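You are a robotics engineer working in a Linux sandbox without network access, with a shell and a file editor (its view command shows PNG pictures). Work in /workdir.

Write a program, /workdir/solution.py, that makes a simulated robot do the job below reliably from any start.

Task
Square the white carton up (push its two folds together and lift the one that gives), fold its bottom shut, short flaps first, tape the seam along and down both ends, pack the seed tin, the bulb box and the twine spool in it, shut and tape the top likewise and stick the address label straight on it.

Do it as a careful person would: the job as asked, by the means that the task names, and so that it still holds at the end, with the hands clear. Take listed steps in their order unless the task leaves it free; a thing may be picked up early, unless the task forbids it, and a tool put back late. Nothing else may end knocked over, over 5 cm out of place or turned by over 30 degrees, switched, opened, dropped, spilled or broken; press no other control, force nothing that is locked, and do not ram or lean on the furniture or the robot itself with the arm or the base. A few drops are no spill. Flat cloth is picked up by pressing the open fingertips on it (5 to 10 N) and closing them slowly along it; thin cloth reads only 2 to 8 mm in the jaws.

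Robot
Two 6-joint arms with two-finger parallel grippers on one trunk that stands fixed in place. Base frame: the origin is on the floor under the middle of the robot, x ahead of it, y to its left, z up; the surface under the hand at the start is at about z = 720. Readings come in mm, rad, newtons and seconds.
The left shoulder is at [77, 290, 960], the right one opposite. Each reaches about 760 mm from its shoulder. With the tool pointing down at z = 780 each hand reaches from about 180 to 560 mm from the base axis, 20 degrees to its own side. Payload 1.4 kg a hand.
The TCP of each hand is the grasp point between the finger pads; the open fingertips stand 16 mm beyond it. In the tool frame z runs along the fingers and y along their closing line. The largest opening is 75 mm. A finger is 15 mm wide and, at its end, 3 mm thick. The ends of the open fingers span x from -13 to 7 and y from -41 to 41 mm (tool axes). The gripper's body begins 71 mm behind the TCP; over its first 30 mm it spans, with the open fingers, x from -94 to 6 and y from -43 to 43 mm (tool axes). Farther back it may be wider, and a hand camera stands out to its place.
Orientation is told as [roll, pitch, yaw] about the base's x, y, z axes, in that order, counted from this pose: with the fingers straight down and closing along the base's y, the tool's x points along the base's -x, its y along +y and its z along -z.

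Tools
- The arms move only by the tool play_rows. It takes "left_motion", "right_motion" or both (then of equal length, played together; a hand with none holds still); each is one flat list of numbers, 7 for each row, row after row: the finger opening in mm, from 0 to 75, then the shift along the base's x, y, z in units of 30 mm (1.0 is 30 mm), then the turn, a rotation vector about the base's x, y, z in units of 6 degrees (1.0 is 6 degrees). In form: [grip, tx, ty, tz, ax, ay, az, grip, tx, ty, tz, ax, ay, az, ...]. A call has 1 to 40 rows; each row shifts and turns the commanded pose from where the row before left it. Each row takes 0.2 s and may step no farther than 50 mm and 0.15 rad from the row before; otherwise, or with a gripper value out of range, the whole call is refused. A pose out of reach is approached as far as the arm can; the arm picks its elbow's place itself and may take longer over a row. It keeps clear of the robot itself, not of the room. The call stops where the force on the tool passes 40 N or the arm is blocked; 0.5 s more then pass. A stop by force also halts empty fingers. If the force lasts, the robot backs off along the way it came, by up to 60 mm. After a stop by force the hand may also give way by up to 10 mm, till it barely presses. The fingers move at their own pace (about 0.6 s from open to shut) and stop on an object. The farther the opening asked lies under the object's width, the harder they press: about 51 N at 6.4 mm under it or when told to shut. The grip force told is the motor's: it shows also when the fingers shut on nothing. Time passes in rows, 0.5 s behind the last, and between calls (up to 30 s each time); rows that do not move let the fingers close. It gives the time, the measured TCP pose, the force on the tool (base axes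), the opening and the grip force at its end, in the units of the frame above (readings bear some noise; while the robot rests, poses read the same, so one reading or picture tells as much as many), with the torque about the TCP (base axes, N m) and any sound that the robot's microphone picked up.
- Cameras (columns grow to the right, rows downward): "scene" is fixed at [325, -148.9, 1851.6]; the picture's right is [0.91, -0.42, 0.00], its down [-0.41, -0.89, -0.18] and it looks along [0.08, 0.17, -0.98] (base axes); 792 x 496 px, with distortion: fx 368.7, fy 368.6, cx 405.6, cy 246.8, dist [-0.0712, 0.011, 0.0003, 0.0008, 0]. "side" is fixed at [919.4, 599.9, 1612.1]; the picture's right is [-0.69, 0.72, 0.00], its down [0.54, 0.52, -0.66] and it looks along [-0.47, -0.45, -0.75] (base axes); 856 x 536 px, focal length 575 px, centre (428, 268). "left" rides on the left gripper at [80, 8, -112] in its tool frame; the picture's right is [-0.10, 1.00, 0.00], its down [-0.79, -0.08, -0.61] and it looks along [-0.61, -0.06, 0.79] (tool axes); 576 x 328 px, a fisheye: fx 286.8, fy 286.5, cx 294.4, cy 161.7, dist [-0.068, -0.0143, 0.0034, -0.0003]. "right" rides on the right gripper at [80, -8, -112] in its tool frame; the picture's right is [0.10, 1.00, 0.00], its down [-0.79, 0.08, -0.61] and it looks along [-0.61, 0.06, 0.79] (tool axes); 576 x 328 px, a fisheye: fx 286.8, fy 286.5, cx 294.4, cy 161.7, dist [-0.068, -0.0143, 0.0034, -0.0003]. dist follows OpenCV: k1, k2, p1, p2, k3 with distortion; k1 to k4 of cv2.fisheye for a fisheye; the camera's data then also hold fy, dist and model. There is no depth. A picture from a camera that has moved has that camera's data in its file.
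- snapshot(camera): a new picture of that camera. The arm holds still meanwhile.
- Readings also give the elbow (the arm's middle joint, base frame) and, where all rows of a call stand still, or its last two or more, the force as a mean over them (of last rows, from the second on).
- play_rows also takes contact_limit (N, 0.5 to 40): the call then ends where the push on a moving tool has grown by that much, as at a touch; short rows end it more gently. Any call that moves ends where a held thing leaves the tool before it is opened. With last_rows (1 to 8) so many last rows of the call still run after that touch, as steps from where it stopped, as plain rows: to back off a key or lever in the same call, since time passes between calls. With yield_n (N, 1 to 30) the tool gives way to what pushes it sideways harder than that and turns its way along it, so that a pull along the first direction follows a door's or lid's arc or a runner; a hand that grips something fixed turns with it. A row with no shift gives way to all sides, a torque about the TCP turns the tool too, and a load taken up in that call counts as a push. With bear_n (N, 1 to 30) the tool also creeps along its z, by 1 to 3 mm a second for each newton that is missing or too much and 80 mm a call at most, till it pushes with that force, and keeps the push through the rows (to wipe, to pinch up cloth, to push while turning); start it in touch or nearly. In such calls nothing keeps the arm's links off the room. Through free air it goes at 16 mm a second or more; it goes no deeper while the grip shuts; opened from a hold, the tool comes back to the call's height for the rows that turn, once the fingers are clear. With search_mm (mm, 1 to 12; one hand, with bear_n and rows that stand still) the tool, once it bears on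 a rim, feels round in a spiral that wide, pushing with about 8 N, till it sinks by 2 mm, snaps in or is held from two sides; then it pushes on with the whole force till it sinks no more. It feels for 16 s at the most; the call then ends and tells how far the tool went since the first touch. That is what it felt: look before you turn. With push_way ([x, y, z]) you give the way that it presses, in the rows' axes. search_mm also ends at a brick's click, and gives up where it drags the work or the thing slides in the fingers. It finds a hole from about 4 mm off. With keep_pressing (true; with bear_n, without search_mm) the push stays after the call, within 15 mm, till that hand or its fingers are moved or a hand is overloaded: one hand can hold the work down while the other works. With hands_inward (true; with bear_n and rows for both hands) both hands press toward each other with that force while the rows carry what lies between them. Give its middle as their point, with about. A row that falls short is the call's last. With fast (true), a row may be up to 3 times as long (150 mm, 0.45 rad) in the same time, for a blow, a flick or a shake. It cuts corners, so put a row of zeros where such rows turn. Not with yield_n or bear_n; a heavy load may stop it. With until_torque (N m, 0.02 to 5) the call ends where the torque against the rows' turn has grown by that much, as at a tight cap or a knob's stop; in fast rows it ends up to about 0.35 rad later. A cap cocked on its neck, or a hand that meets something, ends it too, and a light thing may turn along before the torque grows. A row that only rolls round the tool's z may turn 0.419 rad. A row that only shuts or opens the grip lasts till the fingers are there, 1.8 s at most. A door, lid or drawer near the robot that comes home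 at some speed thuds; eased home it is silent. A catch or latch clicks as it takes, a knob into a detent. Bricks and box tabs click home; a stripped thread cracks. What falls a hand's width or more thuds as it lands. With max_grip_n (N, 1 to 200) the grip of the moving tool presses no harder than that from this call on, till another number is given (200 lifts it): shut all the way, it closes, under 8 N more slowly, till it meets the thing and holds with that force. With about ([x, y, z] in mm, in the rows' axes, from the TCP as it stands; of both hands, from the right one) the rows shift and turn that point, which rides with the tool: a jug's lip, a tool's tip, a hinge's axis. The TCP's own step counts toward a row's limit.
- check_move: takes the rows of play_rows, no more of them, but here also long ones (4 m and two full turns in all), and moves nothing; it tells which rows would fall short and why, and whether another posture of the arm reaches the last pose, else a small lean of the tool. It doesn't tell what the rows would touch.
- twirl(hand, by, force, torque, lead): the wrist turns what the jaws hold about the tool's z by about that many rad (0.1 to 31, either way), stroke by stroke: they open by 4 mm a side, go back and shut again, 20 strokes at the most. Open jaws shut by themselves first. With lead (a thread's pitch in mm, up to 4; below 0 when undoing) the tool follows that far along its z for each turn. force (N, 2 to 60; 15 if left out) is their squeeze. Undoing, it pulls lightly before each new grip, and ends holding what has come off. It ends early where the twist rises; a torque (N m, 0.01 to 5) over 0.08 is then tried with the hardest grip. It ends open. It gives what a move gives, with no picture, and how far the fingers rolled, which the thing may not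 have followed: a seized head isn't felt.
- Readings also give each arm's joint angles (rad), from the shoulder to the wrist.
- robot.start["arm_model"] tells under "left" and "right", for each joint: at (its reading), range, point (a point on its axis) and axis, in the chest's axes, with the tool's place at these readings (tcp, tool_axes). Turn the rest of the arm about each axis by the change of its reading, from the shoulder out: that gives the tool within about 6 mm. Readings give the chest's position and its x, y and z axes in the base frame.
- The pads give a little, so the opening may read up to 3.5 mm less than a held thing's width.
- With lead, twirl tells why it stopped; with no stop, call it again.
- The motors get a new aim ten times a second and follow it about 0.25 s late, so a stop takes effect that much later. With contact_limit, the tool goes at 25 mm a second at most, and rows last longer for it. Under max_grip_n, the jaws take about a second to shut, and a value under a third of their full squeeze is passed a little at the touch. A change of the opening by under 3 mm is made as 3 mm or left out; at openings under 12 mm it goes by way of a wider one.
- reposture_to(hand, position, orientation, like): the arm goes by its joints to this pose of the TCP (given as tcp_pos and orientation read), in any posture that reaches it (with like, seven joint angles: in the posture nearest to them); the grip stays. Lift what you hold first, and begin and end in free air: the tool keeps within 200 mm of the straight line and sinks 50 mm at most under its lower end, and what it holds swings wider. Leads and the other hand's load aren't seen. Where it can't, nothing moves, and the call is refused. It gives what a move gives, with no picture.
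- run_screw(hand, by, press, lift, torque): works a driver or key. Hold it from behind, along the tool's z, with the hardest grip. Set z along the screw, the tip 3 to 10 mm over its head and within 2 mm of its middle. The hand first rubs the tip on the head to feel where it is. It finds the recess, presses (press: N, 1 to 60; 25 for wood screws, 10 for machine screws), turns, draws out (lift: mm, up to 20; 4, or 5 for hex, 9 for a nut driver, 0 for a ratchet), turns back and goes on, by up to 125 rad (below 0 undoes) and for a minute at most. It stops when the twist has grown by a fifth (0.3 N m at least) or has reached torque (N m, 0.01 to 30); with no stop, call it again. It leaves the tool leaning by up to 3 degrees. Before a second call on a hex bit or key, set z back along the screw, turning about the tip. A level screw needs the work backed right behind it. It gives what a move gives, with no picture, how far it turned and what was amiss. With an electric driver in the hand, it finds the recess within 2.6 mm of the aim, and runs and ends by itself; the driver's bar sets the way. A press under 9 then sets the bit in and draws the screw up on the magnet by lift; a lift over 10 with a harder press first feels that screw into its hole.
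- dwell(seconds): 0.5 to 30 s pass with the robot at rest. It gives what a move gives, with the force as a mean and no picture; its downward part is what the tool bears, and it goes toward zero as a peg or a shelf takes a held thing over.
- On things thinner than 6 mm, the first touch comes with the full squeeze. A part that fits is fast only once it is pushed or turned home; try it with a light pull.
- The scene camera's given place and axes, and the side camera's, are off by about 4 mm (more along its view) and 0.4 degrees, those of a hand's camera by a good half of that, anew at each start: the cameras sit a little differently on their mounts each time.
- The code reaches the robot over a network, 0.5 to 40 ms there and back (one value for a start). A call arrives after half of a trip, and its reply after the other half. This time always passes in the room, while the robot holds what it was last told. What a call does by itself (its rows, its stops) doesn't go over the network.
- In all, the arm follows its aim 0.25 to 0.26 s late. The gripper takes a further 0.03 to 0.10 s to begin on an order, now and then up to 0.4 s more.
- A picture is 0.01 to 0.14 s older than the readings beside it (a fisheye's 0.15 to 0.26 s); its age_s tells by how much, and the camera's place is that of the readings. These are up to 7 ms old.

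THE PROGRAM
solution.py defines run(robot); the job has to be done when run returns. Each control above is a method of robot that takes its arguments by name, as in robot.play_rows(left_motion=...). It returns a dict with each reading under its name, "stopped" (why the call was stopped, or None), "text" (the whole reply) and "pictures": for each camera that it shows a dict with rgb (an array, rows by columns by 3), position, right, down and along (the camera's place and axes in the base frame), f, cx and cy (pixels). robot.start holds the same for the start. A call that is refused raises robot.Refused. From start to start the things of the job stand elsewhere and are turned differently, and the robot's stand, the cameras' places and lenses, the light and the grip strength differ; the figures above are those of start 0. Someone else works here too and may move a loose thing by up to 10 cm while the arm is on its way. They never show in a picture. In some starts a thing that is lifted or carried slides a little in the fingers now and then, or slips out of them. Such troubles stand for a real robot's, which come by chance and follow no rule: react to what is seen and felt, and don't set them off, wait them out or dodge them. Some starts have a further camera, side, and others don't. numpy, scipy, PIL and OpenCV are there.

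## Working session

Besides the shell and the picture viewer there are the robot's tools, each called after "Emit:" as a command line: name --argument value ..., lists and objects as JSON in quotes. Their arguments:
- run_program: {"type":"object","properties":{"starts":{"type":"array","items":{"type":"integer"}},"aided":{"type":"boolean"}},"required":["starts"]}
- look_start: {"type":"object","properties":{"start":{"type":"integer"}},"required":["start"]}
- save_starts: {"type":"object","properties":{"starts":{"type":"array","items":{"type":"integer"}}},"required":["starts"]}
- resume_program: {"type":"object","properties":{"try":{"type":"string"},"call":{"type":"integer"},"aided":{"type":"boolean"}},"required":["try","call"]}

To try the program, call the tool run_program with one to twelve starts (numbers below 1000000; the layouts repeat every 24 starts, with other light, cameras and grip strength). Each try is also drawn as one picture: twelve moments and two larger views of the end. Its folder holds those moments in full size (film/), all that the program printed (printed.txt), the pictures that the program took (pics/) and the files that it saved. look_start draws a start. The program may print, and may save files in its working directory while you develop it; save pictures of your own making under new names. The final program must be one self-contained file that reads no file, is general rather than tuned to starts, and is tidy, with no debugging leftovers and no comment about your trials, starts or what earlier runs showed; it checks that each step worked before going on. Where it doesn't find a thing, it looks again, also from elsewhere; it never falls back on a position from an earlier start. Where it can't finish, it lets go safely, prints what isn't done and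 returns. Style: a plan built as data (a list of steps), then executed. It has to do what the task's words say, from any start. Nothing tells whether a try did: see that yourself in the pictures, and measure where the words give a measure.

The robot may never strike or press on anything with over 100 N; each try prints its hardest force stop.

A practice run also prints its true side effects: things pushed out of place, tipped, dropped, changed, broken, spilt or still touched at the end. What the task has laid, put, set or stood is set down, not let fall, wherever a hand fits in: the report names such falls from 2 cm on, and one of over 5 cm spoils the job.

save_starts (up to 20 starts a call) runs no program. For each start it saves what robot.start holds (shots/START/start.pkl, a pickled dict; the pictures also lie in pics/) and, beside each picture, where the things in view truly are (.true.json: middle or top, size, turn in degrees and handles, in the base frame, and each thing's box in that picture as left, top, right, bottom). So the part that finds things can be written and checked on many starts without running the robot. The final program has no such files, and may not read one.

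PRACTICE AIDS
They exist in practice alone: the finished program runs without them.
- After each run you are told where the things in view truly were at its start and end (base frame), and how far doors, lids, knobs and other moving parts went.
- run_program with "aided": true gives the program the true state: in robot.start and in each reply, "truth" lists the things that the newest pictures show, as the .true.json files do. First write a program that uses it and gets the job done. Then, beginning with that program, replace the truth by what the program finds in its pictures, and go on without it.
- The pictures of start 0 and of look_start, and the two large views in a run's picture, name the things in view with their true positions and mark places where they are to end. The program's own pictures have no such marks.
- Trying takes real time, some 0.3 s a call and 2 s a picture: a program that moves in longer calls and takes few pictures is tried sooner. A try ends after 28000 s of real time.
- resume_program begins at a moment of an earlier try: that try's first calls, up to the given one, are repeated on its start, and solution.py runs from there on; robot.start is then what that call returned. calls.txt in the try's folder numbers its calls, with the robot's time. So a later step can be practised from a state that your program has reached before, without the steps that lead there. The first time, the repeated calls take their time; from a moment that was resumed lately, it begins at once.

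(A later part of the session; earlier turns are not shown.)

```bash
cd /workdir && sed -n 380,745p dev/src/55_steps.py
```

```text
            self.outcomes = [carton, carton._replace(pose=shift(z=-6) @ way[-1])]
            self.bring(way, leans)
            self.release_short_flaps(shift(z=-6) @ way[-1], leans)
        raise Failed("the carton would not come to its place")

    # ---- folding

    def roll_flap(self, arm, index, grips, peak, rest, out, midway=()):
        """Crease a flap by turning it between the finger pads, which loads the carton with no push."""
        carton, start = self.carton, self.carton.flaps[index]

        def hand(grip, angle, out=0.0):
            return pinch(carton, index, angle, *grip, out)
        grip = arm.choose(grips, lambda g: [hand(g, start, out), hand(g, start), hand(g, peak / 2), hand(g, peak),
                                            hand(g, rest, out)], 24, FIXED + self.around(), 9)
        self.go({arm: Order(hand(grip, start, out), 40)})
        self.move({arm: hand(grip, start)}, speed=60)
        self.shut(40, arm)
        self.check_flaps(arm)
        legs = [{arm: Order(hand(grip, angle), push=-2 * Z), "speed": 65} for angle in np.linspace(start, peak, 7)[1:]]
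        self.move(*legs[:4])
        if norm(arm.lag) > 17:
            self.move(*legs[2::-1], {arm: hand(grip, start)}, {arm: Order(grip=40), "rows": 3}, {arm: hand(grip, start, out)})
            raise Failed("a flap jams")
        self.move(*midway, *legs[4:])
        self.move({arm: hand(grip, (peak + rest) / 2)}, {arm: hand(grip, rest)}, {arm: Order(grip=22), "rows": 3},
                  {arm: hand(grip, rest, out)}, speed=85)
        self.carton = carton.folded({index: rest})

    def crease_short_flaps(self):
        self.turn(self.folding)
        for index, along, heading, leans in ((FAR, -10, -90, (35, 45, 25)), (NEAR, 0, 90, (25, 35, 15))):
            if self.carton.flaps[index] < 12:
                self.roll_flap(self.left, index, [(along, heading, lean, 40) for lean in leans], 47, 22, 55)
        self.park()
        if min(self.see_carton().flaps[:4:2]) < 10:
            raise Failed("a short flap took no crease")

    def press_flaps(self, fingers, peak, rest):
        """Press creased flaps far down, so that they spring back less; the hands' pushes on the carton cancel.

        For each arm, fingers has its flap, the place along it, the hand's heading and roll, and its least tilt.
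        Without a flap of its own, the left hand braces the left wall.
        """
        carton, flaps = self.see_carton(), {arm: finger[0] for arm, finger in fingers.items()}
        start, extra = min(carton.flaps[index] for index in flaps.values()), dict.fromkeys(fingers, 0.0)
        if start > rest - 8:
            return

        def hands(angle, up=0.0, share=1.0):
            orders = {}
            for arm, (index, along, turn, roll, least) in fingers.items():
                point, push = flap_push(carton, index, angle, np.interp(angle, (55, 85), (60, 51)), along)
                hand = tool(point + up * Z, bearing(carton.pose[:, 0]) + turn, np.clip(105 - angle, least, 53), roll)
                orders[arm] = Order(hand, 0, share * (push + extra[arm] * unit(push)))
            brace = carton.wall(LEFT) @ tool((3 + up / 1.5, -5, 38 + up), 180, 60)
            return {self.left: Order(brace, 0, orders[self.right].push * [-1, -1, 0]), **orders}
        self.go(hands(start - 14, 45))
        self.move(hands(start - 14), {**hands(start + 2), "speed": 40})
        for angle in np.arange(peak, start + 6, -12)[::-1]:
            for _ in range(3):
                self.move(hands(angle), speed=40)
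                behind = {arm: -arm.lag @ carton.flap(index, angle)[:3, 0] for arm, index in flaps.items()}
                extra = {arm: np.clip(extra[arm] + 0.12 * behind[arm], -1, 3) for arm in flaps}
                if max(behind.values()) < 6:
                    break
        self.move(*(hands(angle, share=0) for angle in (rest + 25, rest + 5, rest - 15)), hands(rest - 15, 50, 0))
        self.carton = carton.folded(dict.fromkeys(flaps.values(), rest))
        self.park()
        if min(np.take(self.see_carton().flaps, list(flaps.values()))) < rest - 12:
            raise Failed("the flaps spring up too far")

    def press_short_flaps(self):
        self.press_flaps({self.left: (FAR, 0, 250, 15, 30), self.right: (NEAR, 0, 0, 0, 28)}, 108, 55)

    def tuck_short_flaps(self):
        """Hold both short flaps down with the open left hand, and lay the right long flap over them."""
        left, right = self.arms
        carton = self.see_carton()
        heading, (far_rest, _, near_rest) = bearing(carton.pose[:, 0]), carton.flaps[:3]
        if min(far_rest, near_rest) > 68 and carton.flaps[RIGHT] > 17:
            return

        def near(angle, up=0.0):
            point, push = flap_push(carton, NEAR, angle, 45, -5)
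            return Order(tool(point + up * Z, heading + 5, 55), 0, 0.8 * push)

        def far(angle, reach=56, up=0.0):
            point, push = flap_push(carton, FAR, angle, reach, 5)
            return Order(tool(point + up * Z, heading - 90, 32) @ shift(y=-39), 75, 0.8 * push)
        left.point = np.array([0, 39, FINGERTIP])
        self.go({left: far(far_rest - 10, up=35), right: near(near_rest - 10, 35)})
        self.move({right: near(near_rest - 10)}, {right: near(75)}, {right: near(97)}, speed=50)
        self.move({left: far(far_rest - 8)}, {left: far(68, 61)}, {left: far(79, 66)}, speed=40)
        self.settle(left, within=3)
        self.move({left: far(93, 67)}, speed=25)
        left.unload()
        self.move({right: near(70).to}, {right: shift(*-110 * carton.pose[:3, 0]) @ near(70, 30).to})
        self.glimpse({FAR: 86, NEAR: 86})
        if min(self.carton.flaps[:4:2]) < 70:
            raise Failed("a short flap slipped past the fingers")
        self.carton = carton.folded({FAR: 88, NEAR: 88})
        self.roll_flap(right, RIGHT, [(-76, 90, lean, 42) for lean in (70, 64, 58)], 66, 31, 70,
                       [{left: shift(z=up) @ left.goal @ shift(z=-60)} for up in (0, 50)])
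        self.park()
        flaps = self.see_carton().flaps
        if min(flaps[FAR], flaps[NEAR]) < 65 or flaps[RIGHT] < 18:
            raise Failed("the short flaps did not stay down")

    def fold_long_flaps(self):
        """Press the right long flap down, crease the left one, and press both flat, so that they stay as a low roof."""
        finger = {self.right: (RIGHT, 5, 0, 0, 53)}
        if self.carton.flaps[LEFT] < 22:
            self.press_flaps(finger, 93, 46)
            self.roll_flap(self.right, LEFT, [(72, -90, lean, 48) for lean in (70, 62, 54, 46)], 70, 36, 90)
            self.park()
            if self.see_carton().flaps[LEFT] < 22:
                raise Failed("the left long flap took no crease")
        self.press_flaps({self.left: (LEFT, -20, -90, 0, 50), **finger}, 93, 46)

    # ---- taping

    def roller(self, along, up, pitch, push=(0, 0), speed=40.0):
        """A leg that takes the gun's roller to a place in the plane of the seam, its handle ahead and raised."""
        seam = self.carton.seam
        gun = seam @ shift(along, 3, up - 11) @ ry(-pitch) @ rz(180) @ rx(90)
        return {self.left: Order(gun @ TAPING, push=push[0] * seam[:3, 0] + push[1] * Z), "rows": 2, "speed": speed}

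    def run_out(self):
        """Roll the tape on to the far end and down it, and cut it off. The roller goes round the edge out of touch."""
        at, down, back = self.roller, (0, -5.5), (-5, 0)
        self.move(at(57, 12, 45, down), at(101, 12, 25, down))
        self.move(at(101, 14, 25), at(123, 14, 20))
        self.move(at(123, -6, 20))
        self.move(at(117, -6, 20, back, 20))
        self.move(at(117, -55, 20, back))
        self.heard = ""
        self.move(*(at(117, -52, pitch, (-4, 0)) for pitch in (35, 48, 60)))
        self.move(at(157, -45, 60), at(157, 80, 55, speed=100))

    def first_strip(self):
        """Squeeze the roof flat between the right hand's fingers, and tape its far half down."""
        seam, at = self.carton.seam, self.roller

        def astride(angle, force, up=0.0):
            hand = seam @ tool((-80, 0, 60 * cos(angle) + 2 + up), 0, 55)
            return {self.right: Order(hand, min(75, 154 - 120 * sin(angle)), -force * Z)}
        self.go(astride(30, 0, 50))
        self.move(astride(30, 0, 15))
        self.move(*map(astride, range(40, 91, 10), (1, 3, 6, 9, 12, 15)), speed=30)
        if self.right.tip[2] > seam[2, 3] + 12:
            raise Failed("the long flaps do not shut")
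        self.glimpse(dict.fromkeys(range(4), SHUT))
        self.go({self.left: at(17, 60, 45)[self.left]}, 150)
        self.move(at(17, 22, 45), at(17, 12, 45, (0, -5.5), 15))
        self.run_out()
        self.move({self.right: shift(z=45) @ self.right.goal})

    def whole_strip(self):
        """Hold the carton down beside the seam, and tape from the near end over the seam to the far end."""
        at, on, down = self.roller, (5, 0), (0, -5.5)
        hold = holding(self.carton)
        self.go({self.right: Order(shift(z=35) @ hold, 0)})
        self.touch(self.right, hold, 19)
        self.glimpse({})
        self.go({self.left: at(-137, 70, 70)[self.left]}, 150)
        self.move(at(-132, -45, 75, speed=100), at(-117, -45, 75, on, 15))
        self.move(at(-117, 0, 75, on))
        self.move(at(-121, 0, 75), at(-121, 18, 70))
        self.move(at(-83, 18, 50))
        self.move(at(-83, 12, 50, down))
        self.move(at(-47, 12, 45, down))
        self.run_out()
        self.move({self.right: shift(z=50) @ hold})

    def taped(self, picture, points):
        """The share of some points that a picture shows under tape."""
        return read_at(tape_mask(picture), picture.project(points), 0).mean()

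    def seam_taped(self, start):
        picture = self.glimpse({})
        return self.taped(picture, grid(self.carton.seam, np.arange(start, 100, 3), (-8, 0, 8))) > 0.95

    def ends_taped(self):
        """Look at both end walls with the hand cameras."""
        walls = dict(zip(self.arms, map(self.carton.wall, (FAR, NEAR))))
        views = {arm: [arm.view(carry(wall, [0, 0, 25]), bearing(-wall[:, 0]) + arm.side * aside, tilt, 0, distance)
                       for aside in (30, 45, 58, 70) for tilt in (25, 35, 15) for distance in (260, 310)]
                 for arm, wall in walls.items()}
        self.go({arm: Order(arm.choose(views[arm], lambda view: [view], 75, self.obstacles(), 20), 75) for arm in self.arms})
        shares = [self.taped(picture, carry(wall, [(2, y, HEIGHT / 2 - down) for y in (-6, 0, 6) for down in range(8, 36, 2)]))
                  for picture, wall in zip(self.glance(*self.arms), walls.values())]
        self.park()
        return min(shares) > 0.9

    def tape(self):
        if self.carton.flaps[LEFT] == SHUT and not self.seam_taped(45):
            self.carton = self.carton.folded({LEFT: 46, RIGHT: 46})
        self.take_gun(TAPING)
        self.left.point = inverse(TAPING)[:3, 3]
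        if self.see_carton().flaps[LEFT] != SHUT:
            self.first_strip()
        self.whole_strip()
        self.left.point = Z * FINGERTIP
        self.set_down(self.left, GUN, self.gun_park, GUN_REST @ TAPING)
        self.park()
        if not (self.seam_taped(-98) and self.ends_taped()):
            print("the tape has gaps")

    # ---- turning over and packing

    def line_up(self):
        """Slide the carton round on its top flaps until its ends face the two arms."""
        for _ in range(4):
            seam = self.see_carton().seam
            goal = shift(z=seam[2, 3] - TABLE) @ self.flipping
            off = difference(seam, goal)
            if norm(off[:2]) < 20 and abs(off[5]) < 6:
                return
            self.slide(seam, goal, [(85, 40, 0), (-85, -40, 0)], 1, 40, 32, 4)
            self.carton = self.carton._replace(pose=shift(z=-HEIGHT / 2) @ goal)
        raise Failed("the carton would not slide round")

    def turn_over(self):
        """Lift the carton between two fingertips on its ends, and roll it upright with them."""
        carton = self.see_carton()

        def hands(up, roll, force=0.0, apart=0.0):
            return {arm: Order(spindle(carton, arm, up, roll, apart), 0, -force * carton.wall(1 - arm.side)[:3, 0])
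                    for arm in self.arms}
        self.go(hands(60, 0, apart=55))
        self.move(hands(0, 0, apart=20), {**hands(0, 0), "speed": 30}, {**hands(0, 0, 7), "rows": 4})
        for arm in self.arms:
            arm.load = (self.weight / 2, arm.point)
        self.move(*(hands(up, roll, 7) for up, roll in ROLLING[:-1]), {**hands(*ROLLING[-1], 7), "speed": 40}, speed=65)
        for arm in self.arms:
            arm.unload()
        self.move({**hands(-27, 184), "rows": 3}, hands(10, 175, apart=45))
        self.carton = Carton(shift(z=2 - FLAP) @ carton.pose, 90, (0,) * 4 + (90,) * 4)
        self.park()
        self.see_carton()

    def lower_into(self, arm, name, grasp, floor, across, lean):
        """Take a thing in through the middle of the opening and set it down at one side, with the hand leaning."""
        def hand(up, across, lean):
            return floor @ shift(0, across, up + SIZES[name][1] / 2 * abs(sin(lean))) @ rx(lean) @ grasp
        entry = arm.choose((0, 8, -8, 14, -14), lambda a: [hand(190, a, a), hand(100, 2 * a, a)], 60, FIXED, 8)
        way = [hand(195, entry, entry), hand(100, 1.5 * entry, (entry + lean) / 2), hand(42, across, lean)]
        self.go({arm: way[0]}, 170)
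        self.settle(arm, within=3)
        self.move({arm: way[1]}, {arm: way[2]}, {arm: hand(10, across, lean)}, speed=60)
        arm.unload()
        self.move({arm: Order(hand(0, across, lean), push=-1.0 * Z)}, speed=25)
        self.move({arm: Order(hand(0, across, lean), arm.width + 9), "rows": 4})
        self.move({arm: way[2]}, {arm: way[1]}, {arm: way[0]}, speed=90)
        self.park(arm)

    def pack_box(self, name, across, lean):
        """Pack the tin or the bulb box lengthwise, toward the carton's left end."""
        self.turn(self.packing)
        self.see(name)
        grasps = [top_grasp(name, *grip) for grip in BOX_GRIPS]
        grasp = self.pick(self.right, name, grasps)
        turn, tilt, _, along = next(grip for grip, g in zip(BOX_GRIPS, grasps) if g is grasp)
        floor = self.carton.pose @ rz(180) @ shift(7 + 1.85 * tilt - along, 0, FLOOR)
        self.lower_into(self.right, name, rz(-turn) @ grasp, floor, across, lean)
        self.weight += 0.8

    def pack_spool(self):
        self.turn(self.folding)
        self.see(SPOOL)
        grasp = self.pick(self.left, SPOOL, [top_grasp(SPOOL, turn, -20) for turn in range(0, 360, 15)])
        floor = self.carton.pose @ shift(-48, 0, FLOOR)
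        self.lower_into(self.left, SPOOL, rz(180 - bearing(grasp[:, 0])) @ grasp, floor, -12, -8)
        self.weight += 0.8

    # ---- the label

    def stick_label(self):
        left, right = self.arms
        goal = self.see_carton().seam @ shift(0, -30, 1.5)
        label = self.see(LABEL) @ shift(z=SIZES[LABEL][2])

        def hand(frame, grip, back=0.0, up=0.0, steeper=0.0):
            pitch, heading, roll = grip
            return frame @ shift(-46, 0, up) @ ry(pitch + steeper) @ tool((0, 0, 0), heading, 90, roll) @ shift(z=-back)
        grips = list(product((20, 28, 36, 44), (0, 20, -20, 40, -40), (-90, 90)))
        grip = right.choose(grips, lambda g: [hand(label @ shift(-35), g), hand(label, g), hand(label, g, up=90),
                                              hand(goal, g, up=70), hand(goal @ shift(-40), g, up=4)],
                            24, FIXED + self.around(LABEL, FEEDER), 10)
        self.go({right: Order(hand(label @ shift(-45), grip, up=50), 24)})
        self.move({right: hand(label @ shift(-35), grip)})
        self.settle(right, within=2)
        self.move({right: hand(label, grip)}, speed=30)
        self.shut(20, right)
        self.move({right: hand(label, grip, up=50), "speed": 30}, {right: hand(label, grip, up=110)}, speed=60)
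        del self.things[LABEL]
        self.go({right: hand(goal @ shift(10), grip, up=100)}, 120)
        self.move({right: hand(goal @ shift(11), grip, up=55)}, speed=60)
        self.move({right: hand(goal @ shift(4), grip, up=25)}, {right: hand(goal, grip, up=4)}, speed=30)

        def dab(along, up, force=0.0):
            return {left: Order(goal @ tool((along, 10, up), -105, 28), 0, -force * Z), "speed": 20 if force else 100}
        self.go({left: dab(38, 60)[left]})
        self.move(dab(38, 15), dab(38, 0, 4))
        self.move(dab(38, 20), dab(-3, 15), dab(-3, 0, 7))
        self.move({right: Order(hand(goal, grip, up=7), 8), "rows": 3}, {right: hand(goal @ shift(-40), grip, up=7)}, speed=20)
        self.move({right: hand(goal @ shift(-60), grip, up=50)})
        self.park(right)
        self.move(dab(-3, 20), dab(-40, 15), dab(-40, 0, 5))
        self.move(dab(-40, 60))
        self.park()


def closing(end):
    return [(f"crease the short {end} flaps", Job.crease_short_flaps),
            (f"fold the short {end} flaps", Job.press_short_flaps),
            (f"tuck the short {end} flaps in", Job.tuck_short_flaps),
            (f"fold the long {end} flaps", Job.fold_long_flaps),
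            (f"tape the {end}", Job.tape)]


PLAN = [
    ("find the things", Job.survey),
    ("calibrate the arms", Job.calibrate_arms),
    ("make room beside the bulb box", Job.make_room, BULBS),
    ("make room beside the seed tin", Job.make_room, TIN),
    ("choose the working places", Job.choose_places),
    ("lay the tape gun ready", Job.park_gun),
    ("slide the flat carton to its place", Job.place_flat),
    ("square the carton up", Job.square_up),
    ("stand it bottom up", Job.stand_up),
    *closing("bottom"),
    ("line the carton up", Job.line_up),
    ("turn it over", Job.turn_over),
    ("pack the seed tin", Job.pack_box, TIN, 42, 18),
    ("pack the bulb box", Job.pack_box, BULBS, -24, -5),
    ("pack the twine spool", Job.pack_spool),
    *closing("top"),
    ("stick the label on", Job.stick_label),
    ("put the tape gun back", Job.return_gun),
]


def attempt(job, what, step, *arguments, tries=4):
    """Do a step; after a failure, let go and begin it anew."""
    for left in reversed(range(tries)):
        try:
            return step(job, *arguments)
        except (Failed, job.robot.Refused) as trouble:
            print(f"Trying to {what}: {trouble}.")
            with suppress(Failed, job.robot.Refused):
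                job.recover()
            if not left:
                raise Failed(trouble) from None


def run(robot):
    job = Job(robot)
    for index, step in enumerate(PLAN):
        try:
            attempt(job, *step)
        except Failed:
            print("Not done:", "; ".join(what for what, *_ in PLAN[index:]))
            return
    print("The carton is packed, taped and labelled.")
```

```bash
cd /workdir && cat dev/harness.py dev/build.py dev/ed.py dev/pic.py dev/lg dev/tr dev/sq
```

```text
# ================= dev harness
import pickle, os, sys, traceback, copy
np.set_printoptions(precision=1,suppress=True,linewidth=200)
LOG=open('log.txt','w')
def log(*a):
    print(f'[{SPY.n} {SPY.t:.0f}s]',*a,file=LOG,flush=True)
class Spy:
    def __init__(s,robot): s.r=robot; s.start=robot.start; s.Refused=robot.Refused; s.n=0; s.t=0; s.truth={}; s.calls=[]; s.k=0; s.W=np.eye(4)
    def __getattr__(s,name):
        def call(**k):
            s.n+=1
            try: r=getattr(s.r,name)(**k)
            except s.Refused as e: log('REFUSED',name,e); raise
            s.t=r.get('time_s',s.t)
            if name=='snapshot':
                s.fresh={t['name']:t for t in r.get('truth',[])}; s.truth.update(s.fresh)
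            if r.get('stopped'): log('STOP',r['stopped'])
            if name!='snapshot':
                extra=[l for l in r['text'].split('\n') if not l.startswith(('left_','right_','time_s','chest','left joints','right joints','stops so far','stopped in'))]
                if extra: print('    ',extra,file=TRACE,flush=True)
                if [l for l in extra if not l.startswith('heard') or 'thud' in l]: log('TEXT',extra)
            s.calls.append((s.n,name,k,{a:b for a,b in r.items() if a not in('pictures','text')}))
            return r
        return call
SPY=None
def tr(job,*names,cams=('scene','side'),tag=''):
    """picture(s) + truth in the program's frame"""
    from PIL import Image
    T={}
    for c in cams:
        r=SPY.snapshot(camera=c); T.update(SPY.fresh); d=r['pictures'][c]; im=d['rgb']
        if c in('scene','side'):
            p=Picture(d); ctr=np.array(FOCUS,float); u,v=p.project(ctr); h=p.focal[0]*FOCUS_R/norm(p.pose[:3,3]-ctr)
            up=p.project(ctr+[30,0,0])-[u,v]; ang=bearing(up)+90 if c=='scene' else 0
            M=cv2.getRotationMatrix2D((float(u),float(v)),float(ang),200/h); M[:,2]+=[200-u,200-v]; im=cv2.warpAffine(im,M,(400,400),flags=cv2.INTER_CUBIC)
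        else: im=im[::-1,::-1]
        os.makedirs('v',exist_ok=True); Image.fromarray(im).save(f'v/{SPY.k:03d}_{tag}_{c}.png')
    SPY.k+=1; out=[]
    for n,t in T.items():
        m=n.replace('white carton ','')
        if 'now' in t and 'angles' in names and abs(t['now'])>.5: out.append(''.join(w[0] for w in m.split()[:2])+f"={t['now']:g}")
    out.sort()
    for n,t in T.items():
        m=n.replace('white carton ','')
        if m in names: out.append(f"| {m} {carry(SPY.W,t.get('centre',t.get('top')))} yaw {t.get('yaw')} tilt {t.get('tilt')} {t.get('foot_top_z','')}"+(f" h{carry(SPY.W,t['handles'][0])}" if 'handles' in t else ''))
    log(f'#{SPY.k-1}',tag,*out); return T
FOCUS=[460,0,800]; FOCUS_R=290
def st(job,tag=''):
    log(tag,*[f'{a.name[0]} tip{a.tip} lag{a.lag} w{a.width} F{a.force};' for a in job.arms if norm(a.aim-PARKED)>.01])
def gauge(job):
    T=SPY.start.get('truth')
    if T:
        t={t['name']:t for t in T}['white carton inside']; F=shift(*t['top'][:2],TABLE)@rz(t['yaw'])@shift(75,44.3); SPY.W=job.flat@inverse(F)
    log('errors',job.left.errors,job.right.errors,'flat',job.flat[:2,3],bearing(job.flat[:,0]))
def brief(T,names=None):
    out=[]
    for n,t in sorted(T.items()):
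        m=n.replace('white carton ','')
        if 'now' in t:
            if abs(t['now'])>2 and abs(t['now']-90)>1 and not names: out.append(''.join(w[0] for w in m.split()[:2])+f"={t['now']:.0f}")
        elif m in (names or ['inside']): out.append(f"{m} {carry(SPY.W,t.get('centre',t.get('top'))).round()} y{t.get('yaw')}"+(f" t{t['tilt']}" if t.get('tilt') else ''))
    return ' '.join(out)
def shot(tag,cams=None):
    cams=cams or (['side'] if 'side' in SPY.start['pictures'] or SPY.side else ['scene'])
    global log
    keep,log=log,lambda *a:None
    try: return tr(None,cams=cams,tag=tag)
    finally: log=keep
def wrap_method(cls,name,after):
    f=getattr(cls,name)
    def g(self,*a,**k):
        r=f(self,*a,**k); after(self,r,*a,**k); return r
    setattr(cls,name,g)
def told(j,*a,**k):
    c=j.carton; log('carton',c.pose[:2,3].round(),round(bearing(c.pose[:,0]),1),'c',round(c.corner),np.int32(c.flaps[:4]),getattr(find_carton,'last',''),'|',brief(SPY.fresh))
TRUE={TIN:TIN,BULBS:BULBS,SPOOL:SPOOL,GUN:'red tape gun',LABEL:'address label'}
def told_thing(j,p,name):
    p=p@shift(-141,50) if name==GUN else p; log('see',p[:2,3].round(),round(bearing(p[:,0])),'|',brief(SPY.fresh,[TRUE[name]]))
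def moved_note(j,r,*legs,**k):
    f=sys._getframe(2)
    while f.f_code.co_name in('travel','go','shut','park','g','bring','settle'): f=f.f_back
    name=f.f_code.co_name; arms=[a for a in j.arms if any(a in l for l in legs)]
    print(SPY.n,f'{SPY.t:.0f}s',name,f.f_lineno-f.f_code.co_firstlineno,*[f'{a.name[0]} {a.tip.round()} lag{a.lag.round()} w{a.width:.0f}' for a in arms],file=TRACE,flush=True)
    if name in OPT.get('film','').split(','): print('   #',SPY.k,brief(T:=shot(name,OPT.get('cams','').split(',') if 'cams' in OPT else None)),brief(T,OPT.get('watch','-').replace('_',' ').split(',')),file=TRACE,flush=True)
FITS=[]; _fc=find_carton
def find_carton(picture,guesses,balls):
    c=_fc(picture,guesses,balls); FITS.append(dict(n=SPY.n,guesses=freeze(list(guesses)),balls=balls,found=freeze(c),truth=SPY.fresh,W=SPY.W)); return c
TRACE=open('trace.txt','w')
def run(robot):
    global SPY
    SPY=Spy(robot); first=0; SPY.side='side' in robot.start['pictures']
    wrap_method(Job,'see_carton',told); wrap_method(Job,'glimpse',told); wrap_method(Job,'see_lying',lambda j,r:told(j) if j.carton else log('flat')); wrap_method(Job,'touch',lambda j,r,*a:log('touch',round(r,1))); wrap_method(Job,'see',told_thing); wrap_method(Job,'move',moved_note); wrap_method(Job,'taped',lambda j,r,*a:log('taped',round(r,2)))
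    rec=Job.recover
    def recover(j):
        e=sys.exc_info()[1]; log('TROUBLE',str(e)[:90],[f'{f.name}:{f.lineno}' for f in traceback.extract_tb(e.__traceback__)[1:] if f.name!='g']); shot('trouble',['scene']+['side']*SPY.side)
        try: rec(j)
        except Exception as e2: log('RECOVER FAILED',e2); raise
    Job.recover=recover
    if 'from' in OPT:
        d,k=OPT['from'].split(':'); first=int(k)
        state=pickle.load(open(__import__('glob').glob(f'/workdir/runs/{d}*/state{first}.pkl')[0],'rb'))
        job=Job.__new__(Job); job.__dict__.update(thaw(state['job'])); job.robot=SPY
        job.left,job.right=job.arms=Arm('left',1),Arm('right',-1)
        for a,s in zip(job.arms,state['arms']): a.__dict__.update(s)
        for k,v in Job(SPY).__dict__.items() if 'left_width' in robot.start else (): job.__dict__.setdefault(k,v)
        SPY.n,SPY.W,SPY.t,SPY.side=state['n'],state['W'],state['t'],state['side']
    else: job=Job(SPY)
    for i,step in enumerate(PLAN+[None]):
        if i<first: continue
        if i>first: job.wait()
        pickle.dump(dict(job=freeze({k:v for k,v in job.__dict__.items() if k not in('robot','left','right','arms')}),arms=[a.__dict__ for a in job.arms],n=SPY.n,W=SPY.W,t=SPY.t,side=SPY.side),open(f'state{i}.pkl','wb'))
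        if step is None or str(i)==OPT.get('until'): log('== end',i); break
        log('== step',i,step[0])
        try:
            if 'retry' in OPT: attempt(job,*step,tries=int(OPT['retry']))
            else: step[1](job,*step[2:])
            if i==1: gauge(job)
        except Exception as e:
            log('EXC',repr(e),[f'{f.name}:{f.lineno}' for f in traceback.extract_tb(e.__traceback__)[1:] if f.name!='g']); print('EXC',i,e); shot('exc',['scene']+['side']*SPY.side); break
    pickle.dump(FITS,open('fits.pkl','wb')); pickle.dump(SPY.calls,open('calls.pkl','wb'))
def freeze(v):
    if isinstance(v,(Carton,Block)): return ('@'+type(v).__name__,tuple(v))
    if isinstance(v,dict): return {k:freeze(x) for k,x in v.items()}
    return [freeze(x) for x in v] if isinstance(v,list) else v
def thaw(v):
    if isinstance(v,tuple) and v and isinstance(v[0],str) and v[0][0]=='@': return globals()[v[0][1:]](*v[1])
    if isinstance(v,dict): return {k:thaw(x) for k,x in v.items()}
    return [thaw(x) for x in v] if isinstance(v,list) else v
#!/usr/bin/env python3
"""build.py final | build.py dev [exp.py] [from=RUN:STEP] [until=STEP]"""
import sys,glob
src='\n\n'.join(open(f).read() for f in sorted(glob.glob('/workdir/dev/src/*.py')))
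open('/workdir/dev/sol.py','w').write(src)
if len(sys.argv)>1:
    if sys.argv[1]=='dev':
        opt=dict(a.split('=',1) for a in sys.argv[2:] if '=' in a)
        src+='\n\nOPT=%r\n'%opt+open('/workdir/dev/harness.py').read()
        for a in sys.argv[2:]:
            if '=' not in a: src+='\n'+open(a).read()
    open('/workdir/solution.py','w').write(src)
compile(src,'solution.py','exec')
def sub(f,a,b):
    f=f if '/' in f else __import__('glob').glob(f'/workdir/dev/src/{f}*')[0]
    s=open(f).read(); assert s.count(a)==1,(f,a[:60],s.count(a)); open(f,'w').write(s.replace(a,b))
def between(f,a,b,new):
    f=f if '/' in f else __import__('glob').glob(f'/workdir/dev/src/{f}*')[0]
    s=open(f).read(); assert s.count(a)==1,(f,a[:60],s.count(a)); i=s.index(a); k=s.index(b,i+1) if b else len(s); open(f,'w').write(s[:i]+new+s[k:])
import sys,json,glob,pickle; sys.path.insert(0,'/workdir/dev')
from sol import *
from PIL import Image
def load(f):
    d=json.load(open(f[:-4]+'.json')); d['rgb']=np.array(Image.open(f).convert('RGB')); return Picture(d)
def scenes(run): return sorted(glob.glob(f'/workdir/runs/{run}/pics/*scene.png'),key=lambda f:int(f.split('/')[-1].split('_')[0]))
def crop(p,ctr,r=66,k=3):
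    u,v=p.project(np.array(ctr,float)).astype(int); im=cv2.resize(p.rgb[v-r:v+r,u-r:u+r],None,fx=k,fy=k,interpolation=cv2.INTER_CUBIC)
    return im,(lambda P:(p.project(P)-[u-r,v-r]+.5)*k-.5)
def sheet(ims,cols=4,out='a'):
    ims=list(ims); ims+=[ims[0]*0]*(-len(ims)%cols); Image.fromarray(np.vstack([np.hstack(ims[i:i+cols]) for i in range(0,len(ims),cols)])).save(f'/workdir/v/{out}.png')
def overlay(p,c,txt='',r=70,k=2.6):
    im,px=crop(p,c.pose[:3,3],r,k); P=c.panels()
    for i,b in enumerate(P):
        q=rim(b)[:,0]; q=q[in_sight(q,p.pose[:3,3],P[:i]+P[i+1:])]
        for u in px(q): cv2.circle(im,tuple(np.int32(u*16)),20,(255,0,0) if i<4 else (0,90,255),-1,cv2.LINE_AA,4)
    cv2.putText(im,txt,(2,12),0,.42,(255,255,0)); return im
def thaw(v):
    if isinstance(v,tuple) and v and isinstance(v[0],str) and v[0][0]=='@': return globals()[v[0][1:]](*v[1])
    if isinstance(v,dict): return {k:thaw(x) for k,x in v.items()}
    return [thaw(x) for x in v] if isinstance(v,list) else v
def state(run,i):
    s=pickle.load(open(glob.glob(f'/workdir/runs/{run}/state{i}.pkl')[0],'rb'))
    job=Job.__new__(Job); job.__dict__.update(thaw(s['job'])); job.left,job.right=job.arms=Arm('left',1),Arm('right',-1)
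    for a,d in zip(job.arms,s['arms']): a.__dict__.update(d)
    job.W=s['W']; return job
def calls(run): return pickle.load(open(glob.glob(f'/workdir/runs/{run}/calls.pkl')[0],'rb'))
def hand_pics(run,job):
    """(n, arm, Picture, bent) for every hand picture of a run"""
    fs=sorted([f for f in glob.glob(f'/workdir/runs/{run}/pics/*.png') if f.endswith(('left.png','right.png')) and not f.split('/')[-1].startswith('000')],key=lambda f:int(f.split('/')[-1].split('_')[0]))
    out=[]
    for n,name,k,r in calls(run):
        if name!='snapshot': last=r
        elif k['camera'] in('left','right'):
            a=getattr(job,k['camera']); a.joints=np.delete(last[a.name+'_joint angles'],2); a.way=np.zeros(6); out.append([n,a,None,a.bent,last[a.name+'_width']])
    for o,f in zip(out[::-1],fs[::-1]): o[2]=load(f); o[2].pose=o[1].camera_pose(o[3])
    return out
np.set_printoptions(precision=1,suppress=True,linewidth=200)
def snaps(run,cam='scene'):
    fs=sorted(glob.glob(f'/workdir/runs/{run}/pics/*{cam}.png'),key=lambda f:int(f.split('/')[-1].split('_')[0]))
    return dict(zip([c[0] for c in calls(run) if c[1]=='snapshot' and c[2]['camera']==cam][::-1],fs[::-1]))
#!/bin/bash
# lg run from_step [to_step]
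sed -n "/== step $2 /,/== step ${3:-99} /p" /workdir/runs/$1/log.txt | sed 's/\] carton/]/; s/inside//; s/ [0-9]*s\]/]/; s/; the commanded pose is now the measured one//; s/== step \([0-9]*\).*/== \1/' | /workdir/dev/sq | awk -F'|' '{k=$2} k!=p||k==""{print} k!=""{p=k}'
#!/bin/bash
# tr run a b
awk -v a=$2 -v b=$3 '/^[0-9]/{n=$1} n>=a&&n<=b' /workdir/runs/$1/trace.txt | sed 's/^\([0-9]*\) [0-9]*s /\1 /' | /workdir/dev/sq
#!/bin/bash
sed 's/  */ /g; s/\[ /[/g; s/ \]/]/g; s/\. / /g; s/\.\]/]/g; s/-0\([] ]\)/0\1/g' | cut -c1-${W:-200}
```

```bash
cd /workdir && cat dev/dry.py dev/dry_extra.py dev/drysum.py; cat dev/s12.py
```

```text
"""dry.py starts... [steps=a:b]: ideal robot, looks return the expected state; prints thin margins and clearances"""
import sys; sys.path.insert(0,'/workdir/dev')
import sol as S, numpy as np, time, traceback
from sol import *
from lay import layout
import pickle, collections
opt=dict(a.split('=') for a in sys.argv[1:] if '=' in a); lo,hi=map(int,opt.get('steps','0:99').split(':'))
def one(s):
    L=layout(s); d=pickle.load(open(f'/workdir/shots/{s}/start.pkl','rb')); notes=collections.OrderedDict(); clock=[0]
    if L['gun'][0,3]>1500: L['gun']=on_table(600,300,5)
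    class Rb: start=d
    class J(Job):
        def move(self,*legs,speed=150.,**o):
            moving=[a for a in self.arms if any(a in l for l in legs)]; clock[0]+=.5
            f=sys._getframe(1)
            while f.f_code.co_name in('travel','go','shut','park'): f=f.f_back
            for l in legs:
                q0={a:a.aim for a in self.arms}; clock[0]+=.2*len(self.stages(moving,l,l.get('speed',speed),False))
                for a in self.arms: a.joints=a.aim; a.width=a.grip or self.w
                if not lo<=self.k<hi: continue
                def note(what,v): k=(self.k,f.f_code.co_name,f.f_lineno,what); notes[k]=min(notes.get(k,99),v)
                for u in (.33,.67,1):
                    sh={a:a.shape(q0[a]+(a.aim-q0[a])*u,a.grip) for a in self.arms}
                    if (g:=apart(*sh.values()))<8: note('apart',round(g))
                    for a in moving:
                        for n,b in [('board',self.board),('body',FIXED[1:])]+[(n,solids(n,p)) for n,p in self.things.items()]:
                            if (g:=gap(sh[a],b))<6 and not(n==f.f_locals.get('name')): note(a.name[0]+':'+n,round(g))
                        if (g:=gap(sh[a][:50],FIXED[:1]))<8: note(a.name[0]+':table',round(g))
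                for a in moving:
                    if (m:=a.joints_for(a.goal)[1])<.03: note(a.name[0]+':m'+str(np.argmin(np.r_[np.minimum(a.aim-JOINT_LOW,JOINT_HIGH-a.aim),m+1e-3])+1),round(float(m),2))
        def wait(self,*a): clock[0]+=.5
        def settle(self,*a,**k): clock[0]+=3
        def scene(self): return None
        def glance(self,*a): return [None]
        def see_lying(self): return self.flat,self.carton.corner if self.carton else 0
        def see_flat(self): return self.flat
        def see_carton(self,**e): self.carton=self.carton._replace(**e); return self.carton
        def glimpse(self,f): self.carton=self.carton.folded(f)
        def see(self,n): return self.things[n]
        def close_on(self,arm,name,grasp,width,force): self.w=width; Job.close_on(self,arm,name,grasp,width,force); self.w=width
        def check_flaps(self,*a): pass
        def slide(self,a,b,*r):
            Job.slide(self,a,b,*r)
            if not self.carton:
                rim=np.c_[FLAT_POINTS,np.zeros(len(FLAT_POINTS))]; g=min(gap(moved(between(a,b,u),rim),self.around()) for u in np.linspace(.1,1,10))
                self.flat=b; notes[(self.k,'slide',len(notes),'gap')]=round(g)
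        def shift_thing(self,arm,name,k): Job.shift_thing(self,arm,name,k); notes[(self.k,'shifted',0,name)]=self.things[name][:2,3].round().tolist()
    exec(open('/workdir/dev/dry_extra.py').read(),globals(),dict(J=J))
    j=J(Rb); j.flat=L['flat']; j.w=3; S.find_thing=lambda p,n:j.things[n]
    for a in j.arms: a.aim=a.joints=PARKED; a.sent=a.links(PARKED)[6]
    j.things={TIN:L['tin'],BULBS:L['bulb'],SPOOL:L['spool'],GUN:L['gun']@shift(141,-50),LABEL:L['label']@rz(90),FEEDER:L['label']@rz(90)@shift(26)}
    j.board=find_board(Picture(d['pictures']['scene']),j.flat); t=time.time()
    for j.k,(what,step,*args) in list(enumerate(PLAN))[2:hi]:
        try: step(j,*args)
        except Failed as e: notes[(j.k,'FAILED',traceback.extract_tb(e.__traceback__)[1].lineno,what)]=str(e); break
    print('start',s,f'{clock[0]:.0f}s cpu {time.time()-t:.0f}s goal y',j.flipping is not None and [round(p[1,3]) for p in (j.flat_goal,j.folding,j.flipping,j.packing)],'|',*[f'{k[0]}.{k[1]}:{k[2]} {k[3]} {v};' for k,v in notes.items() if k[0]>=lo or k[1]=='FAILED'],flush=True)
if __name__=='__main__':
    from multiprocessing import Pool
    ss=[int(a) for a in sys.argv[1:] if '=' not in a] or range(24)
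    Pool(2).map(one,ss,1)

J.taped=lambda s,*a:1
J.glance=lambda s,*a:[None]*len(a)
import re
for l in sorted(open('/workdir/v/dry.txt'),key=lambda l:int(l.split()[1])):
    h,t=l.split('|'); it=[x.strip() for x in t.split(';') if x.strip()]; d={}
    for x in it:
        if re.match(r'(7.square_up:\d+ apart \d|8.grip.* r:m7 -2|(12|22).press_flaps.* apart \d|18.lower.* l:m7|24.stick.* r:label|.* gap \d\d|.*m\d 0.0[23])',x): continue
        x=re.sub(r':\d+ ',' ',x); k,v=x.rsplit(' ',1)
        try: d[k]=min(d.get(k,99),float(v))
        except ValueError: d[k]=v
    print(h.split()[1],h[h.index(' y')+2:],'|','; '.join(f'{k} {v}'.replace('.0,',',').removesuffix('.0') for k,v in d.items()))
from s11 import *
L=Arm('left',1)
for place in ((440,-25,40),(440,-25,48)):
    c=Carton(shift(z=HEIGHT/2)@on_table(*place),90,(0,)*4+(90,)*4); P=[p for i,p in enumerate(c.panels()) if not 4<=i<8]
    def hand(s,up,across,lean,tilt,turn): return c.pose@shift(s,across,FLOOR+up+26*abs(sin(lean)))@rx(lean)@top_grasp(SPOOL,turn,tilt)
    res=[]
    for s,across,lean,tilt,turn in product((-50,-58),(0,-10,-20),(0,-6,-12,-16),(-18,-22,-26),(0,10,20)):
        Q=[L.joints_for(hand(s,up,across,lean,tilt,turn)) for up in (0,30,55)]
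        res.append((round(min(gap(L.shape(q,60),P) for q,m in Q)),round(100*min(m for q,m in Q)),s,across,lean,tilt,turn))
    for lean in (0,-6,-12,-16): print(place,lean,sorted([r for r in res if r[4]==lean],key=lambda r:-min(r[0],r[1]))[:3])
    print([[round(100*L.joints_for(hand(-55,up,-15,l,-22,0))[1]) for l in (-12,-18,-24,-30)] for up in (110,205)])
```

```bash
cd /workdir && python3 dev/build.py dev from=083_start0:11 until=12 film=tuck_short_flaps cams=scene,side && dev/lg 083_start0 9 12 && dev/tr 083_start0 190 215; cat dev/s11.py
```

```text
[152] == 9
[153] [476 12] 91.1 c 87 [1 1 0 2] [72] | [476 16 891] y-89.0
[161] [488 16] 44.9 c 89 [3 -2 -1 3] [64] | [484 18 891] y-136.0
[175] [484 18] 50.4 c 84 [20 -2 22 1] [71] | [488 29 891] y-130.0
[176] == 10
[189] [478 20] 51.0 c 88 [59 -4 66 1] [65] | [478 28 891] y-129.0
[190] == 11
[205] [458 -13] 51.4 c 90 [86 -7 86 6] [44] | bw=92 [456 0 891] y-128.0 lb=92 lw=88 rb=64 rw=88
[209] STOP stopped in row 13 (right hand): the arm was blocked
[211] TROUBLE stopped in row 13 (right hand): the arm was blocked; the commanded pose is now the measure ['tuck_short_flaps:1617', 'roll_flap:1535', 'move:574']
[219] [448 -100] 62.8 c 87 [59 -1 88 -1] [62] | [452 -94 891] y-117.0 rb=65 rw=87
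[232] [449 -100] 63.2 c 89 [86 -2 86 0] [37] | bw=93 [452 -95 891] y-118.0 lb=93 lw=87 rb=93 rw=87
[240] [453 -96] 62.4 c 88 [88 -2 82 30] [57] | [454 -92 891] y-118.0 rb=88 rw=88
[241] == 12
192 tuck_short_flaps 16 l [513 76 966] lag[1 -1 1] w75 r [429 -36 954] lag[2 3 1] w0
193 tuck_short_flaps 17 r [434 -31 887] lag[2 5 3] w0
194 tuck_short_flaps 18 l [499 65 906] lag[-1 -8 2] w75
196 tuck_short_flaps 19 l [496 60 906] lag[3 -3 3] w75
198 tuck_short_flaps 19 l [497 61 907] lag[2 -3 2] w75
200 tuck_short_flaps 19 l [497 60 907] lag[1 -2 2] w75
202 tuck_short_flaps 19 l [497 59 907] lag[1 -2 2] w75
203 tuck_short_flaps 20 l [495 57 895] lag[1 -1 -2] w75
204 tuck_short_flaps 22 r [367 -115 945] lag[-2 0 -4] w0
206 roll_flap 8 r [442 -146 954] lag[4 6 8] w40
207 roll_flap 9 r [487 -93 939] lag[1 4 -1] w40
208 roll_flap 10 r [488 -90 943] lag[0 1 -5] w3
214 recover 8 l [477 25 897] lag[0 1 -1] w75
215 recover 9 l [456 42 963] lag[-4 2 -5] w75
from pic import *
N='FLNRflnr1234'
PARTS=(('j5',slice(7,21)),('j6',slice(21,24)),('cam',slice(24,32)),('body',slice(32,62)),('fing',slice(62,None)))
def rep(a,q,w,c):
    B=a.shape(q,w); return ' '.join('%s %d%s'%(nm,*min((round(gap(B[sl],[p])),N[i]) for i,p in enumerate(c.panels()) if not 4<=i<8)) for nm,sl in PARTS)
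if __name__=='__main__':
  for run,st,ns in (('083_start3',17,(377,)),('083_start3',19,(413,))):
    j=state(run,st); C={c[0]:c for c in calls(run)}
    for n in ns:
        a=j.left if st==19 else j.right; r=C[n][3]; print(n,rep(a,np.delete(r[a.name+'_joint angles'],2),54,j.carton))
  R=Arm('right',-1); L=Arm('left',1)
  for place in ((450,-20,36),(450,-20,48),(430,-20,44),(440,-50,36),(440,0,50),(430,0,65)):
    c=Carton(shift(z=HEIGHT/2)@on_table(*place),90,(0,)*4+(90,)*4); P=[p for i,p in enumerate(c.panels()) if not 4<=i<8]
    print(place)
    for name,side in ((TIN,1),(TIN,-1),(BULBS,1),(BULBS,-1)):
      out=[]
      for tilt in (-6,0,4,8,12):
        def hand(s,up,across,lean): return c.pose@shift(s,across,FLOOR+up+28*abs(sin(lean)))@rx(lean)@top_grasp(name,0,tilt)
        g,s=max((round(gap(R.shape(R.joints_for(hand(s,0,side*38,side*16))[0],64),P)),s) for s in range(-30,40,2))
        out.append(f't{tilt}: s{s} g{g} m{100*R.joints_for(hand(s,0,side*38,side*16))[1]:.0f}/{100*R.joints_for(hand(s,185,0,0))[1]:.0f}')
      print('  ',name[:4],side,' | '.join(out))
```

Emit:
resume_program --try "083_start0" --call 190 --aided true

```text
start 0: the program ran to its end; ended at 466 s after 30 calls; force stops 0; side effects: gc carton left bottom is still touched; gc carton back bottom is still touched; picture: runs/084_start0/film.png
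truly, at the start (base frame, mm): white carton middle [476.0, 57.0, 722.0], turned -87.0 degrees; seed tin middle [485.0, -249.0, 734.0], turned 23.0 degrees; white carton inside top [432.0, 54.0, 798.0], turned -87.0 degrees; bulb box middle [499.0, -374.0, 740.0], turned 75.0 degrees; twine spool middle [468.0, 494.0, 740.0], turned 86.0 degrees; address label middle [682.0, -255.0, 795.0], turned -96.0 degrees; white carton back bottom flap middle [395.0, -98.0, 731.0], turned to 0.0 degrees (shut 90.0, open 0.0); white carton back wall middle [484.0, -93.0, 731.0], turned to 178.0 degrees (shut 90.0, open 0.0); white carton left bottom flap middle [390.0, 82.0, 728.0], turned to 0.0 degrees (shut 90.0, open 0.0); white carton front bottom flap middle [388.0, 52.0, 722.0], turned to 0.0 degrees (shut 90.0, open 0.0); white carton back top flap middle [572.0, -89.0, 731.0], turned to 0.0 degrees (shut 90.0, open 0.0); white carton left wall middle [475.0, 87.0, 728.0], turned to 2.0 degrees (shut 90.0, open 0.0); white carton left top flap middle [560.0, 91.0, 728.0], turned to 0.0 degrees (shut 90.0, open 0.0); white carton front top flap middle [565.0, 61.0, 722.0], turned to 0.0 degrees (shut 90.0, open 0.0); label feeder middle [708.0, -258.0, 757.0], turned -96.0 degrees; red tape gun middle [597.0, 334.0, 749.0], turned 7.0 degrees
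truly, at the end (base frame, mm): white carton middle [397.0, 55.0, 845.0], turned -135.0 degrees; seed tin middle [395.0, -333.0, 734.0], turned -91.0 degrees; bulb box middle [499.0, -374.0, 740.0], turned 75.0 degrees; twine spool middle [468.0, 494.0, 740.0], turned 86.0 degrees; address label middle [682.0, -255.0, 795.0], turned -96.0 degrees; white carton left bottom flap middle [501.0, 54.0, 892.0], turned to 97.9 degrees (shut 90.0, open 0.0); white carton back bottom flap middle [500.0, -37.0, 944.0], turned to 12.6 degrees (shut 90.0, open 0.0); white carton right bottom flap middle [399.0, -43.0, 913.0], turned to 65.9 degrees (shut 90.0, open 0.0); white carton front bottom flap middle [392.0, 61.0, 934.0], turned to -1.4 degrees (shut 90.0, open 0.0); white carton back wall middle [510.0, -48.0, 856.0], turned to 87.4 degrees (shut 90.0, open 0.0); white carton left wall middle [529.0, 80.0, 851.0], turned to 92.5 degrees (shut 90.0, open 0.0); white carton right wall middle [379.0, -72.0, 851.0], turned to 92.5 degrees (shut 90.0, open 0.0); white carton front top flap middle [404.0, 48.0, 757.0], turned to 6.1 degrees (shut 90.0, open 0.0); white carton left top flap middle [533.0, 75.0, 766.0], turned to 0.0 degrees (shut 90.0, open 0.0); white carton back top flap middle [515.0, -52.0, 768.0], turned to 0.3 degrees (shut 90.0, open 0.0); white carton right top flap middle [383.0, -76.0, 766.0], turned to -0.0 degrees (shut 90.0, open 0.0)
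truly, parts that move: white carton back bottom flap turns from 90 (shut) to 0 (open) degrees: 0 at the start, -4.6 to 12.6 on the way, 12.6 at the end; white carton back wall turns from 90 (shut) to 0 (open) degrees: 178 at the start, 45 to 178 on the way, 87.4 at the end; white carton left bottom flap turns from 90 (shut) to 0 (open) degrees: 0 at the start, -0.5 to 111.7 on the way, 97.9 at the end; white carton front bottom flap turns from 90 (shut) to 0 (open) degrees: 0 at the start, -3.6 to 0 on the way, -1.4 at the end; white carton back top flap turns from 90 (shut) to 0 (open) degrees: 0 at the start, -0.3 to 2.4 on the way, 0.3 at the end; white carton left wall turns from 90 (shut) to 0 (open) degrees: 2 at the start, 2 to 135 on the way, 92.5 at the end; white carton left top flap turns from 90 (shut) to 0 (open) degrees: 0 at the start, 0 to 0 on the way, 0 at the end; white carton front top flap turns from 90 (shut) to 0 (open) degrees: 0 at the start, 0 to 10.9 on the way, 6.1 at the end
EXC 11 stopped in row 13 (right hand): the arm was blocked; the commanded pose is now the measured one
```

```bash
cd /workdir && dev/tr 084_start0 190 230 && ls runs/084_start0/v && cat dev/m.py
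```

```text
192 tuck_short_flaps 16 l [513 77 966] lag[1 -1 1] w75 r [429 -36 955] lag[1 3 0] w0
 # 0 bw=93 inside [478 28 891] y-129.0 lb=57 lw=87 rb=69 rw=87 
195 tuck_short_flaps 17 r [436 -31 888] lag[1 5 2] w0
 # 1 bw=93 inside [474 21 898] y-130.0 lb=57 lw=87 rb=108 rw=87 
198 tuck_short_flaps 18 l [499 64 906] lag[0 -6 2] w75
 # 2 bw=93 inside [467 14 891] y-130.0 lb=78 lw=87 rb=110 rw=87 
202 tuck_short_flaps 19 l [498 58 906] lag[1 -1 2] w75
 # 3 bw=93 inside [465 9 891] y-131.0 lb=78 lw=87 rb=110 rw=87 
206 tuck_short_flaps 20 l [497 57 893] lag[0 -2 -1] w75
 # 4 bw=93 inside [465 9 891] y-131.0 lb=92 lw=87 rb=110 rw=87 
209 tuck_short_flaps 22 r [367 -115 944] lag[-2 0 -3] w0
 # 5 bw=93 inside [465 9 891] y-131.0 lb=93 lw=87 rb=64 rw=87 
213 roll_flap 8 r [442 -146 956] lag[5 6 6] w40
214 roll_flap 9 r [486 -93 937] lag[2 4 2] w40
215 roll_flap 10 r [489 -91 942] lag[-1 2 -4] w2
000_tuck_short_flaps_scene.png
000_tuck_short_flaps_side.png
001_tuck_short_flaps_scene.png
001_tuck_short_flaps_side.png
002_tuck_short_flaps_scene.png
002_tuck_short_flaps_side.png
003_tuck_short_flaps_scene.png
003_tuck_short_flaps_side.png
004_tuck_short_flaps_scene.png
004_tuck_short_flaps_side.png
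005_tuck_short_flaps_scene.png
005_tuck_short_flaps_side.png
006_exc_scene.png
006_exc_side.png
#!/usr/bin/env python3
"""m.py out cols scale file[:x0,y0,x1,y1] ..."""
import sys
from PIL import Image, ImageDraw
out,cols,sc=sys.argv[1],int(sys.argv[2]),float(sys.argv[3]); ims=[]
for a in sys.argv[4:]:
    f,*c=a.split(':'); im=Image.open(f).convert('RGB')
    if c and c[0]: im=im.crop([int(v) for v in c[0].split(',')])
    if len(c)>1: im=im.point(lambda v:int(255*(v/255)**float(c[1])))
    im=im.resize((int(im.width*sc),int(im.height*sc)),Image.LANCZOS); ImageDraw.Draw(im).text((3,3),f.split('/')[-1][:-4],fill=(255,255,0)); ims.append(im)
w=max(i.width for i in ims);h=max(i.height for i in ims)
M=Image.new('RGB',(w*min(cols,len(ims)),h*((len(ims)+cols-1)//cols)))
for k,i in enumerate(ims): M.paste(i,(k%cols*w,k//cols*h))
M.save('/workdir/v/'+out+'.png')
```

```bash
cd /workdir && R=runs/084_start0/v; python3 dev/m.py a 3 1.7 $(for i in 0 1 2 3 4 5; do echo $R/00${i}_tuck_short_flaps_side.png:70,20,330,280; done)
```

```text
(no output)
```

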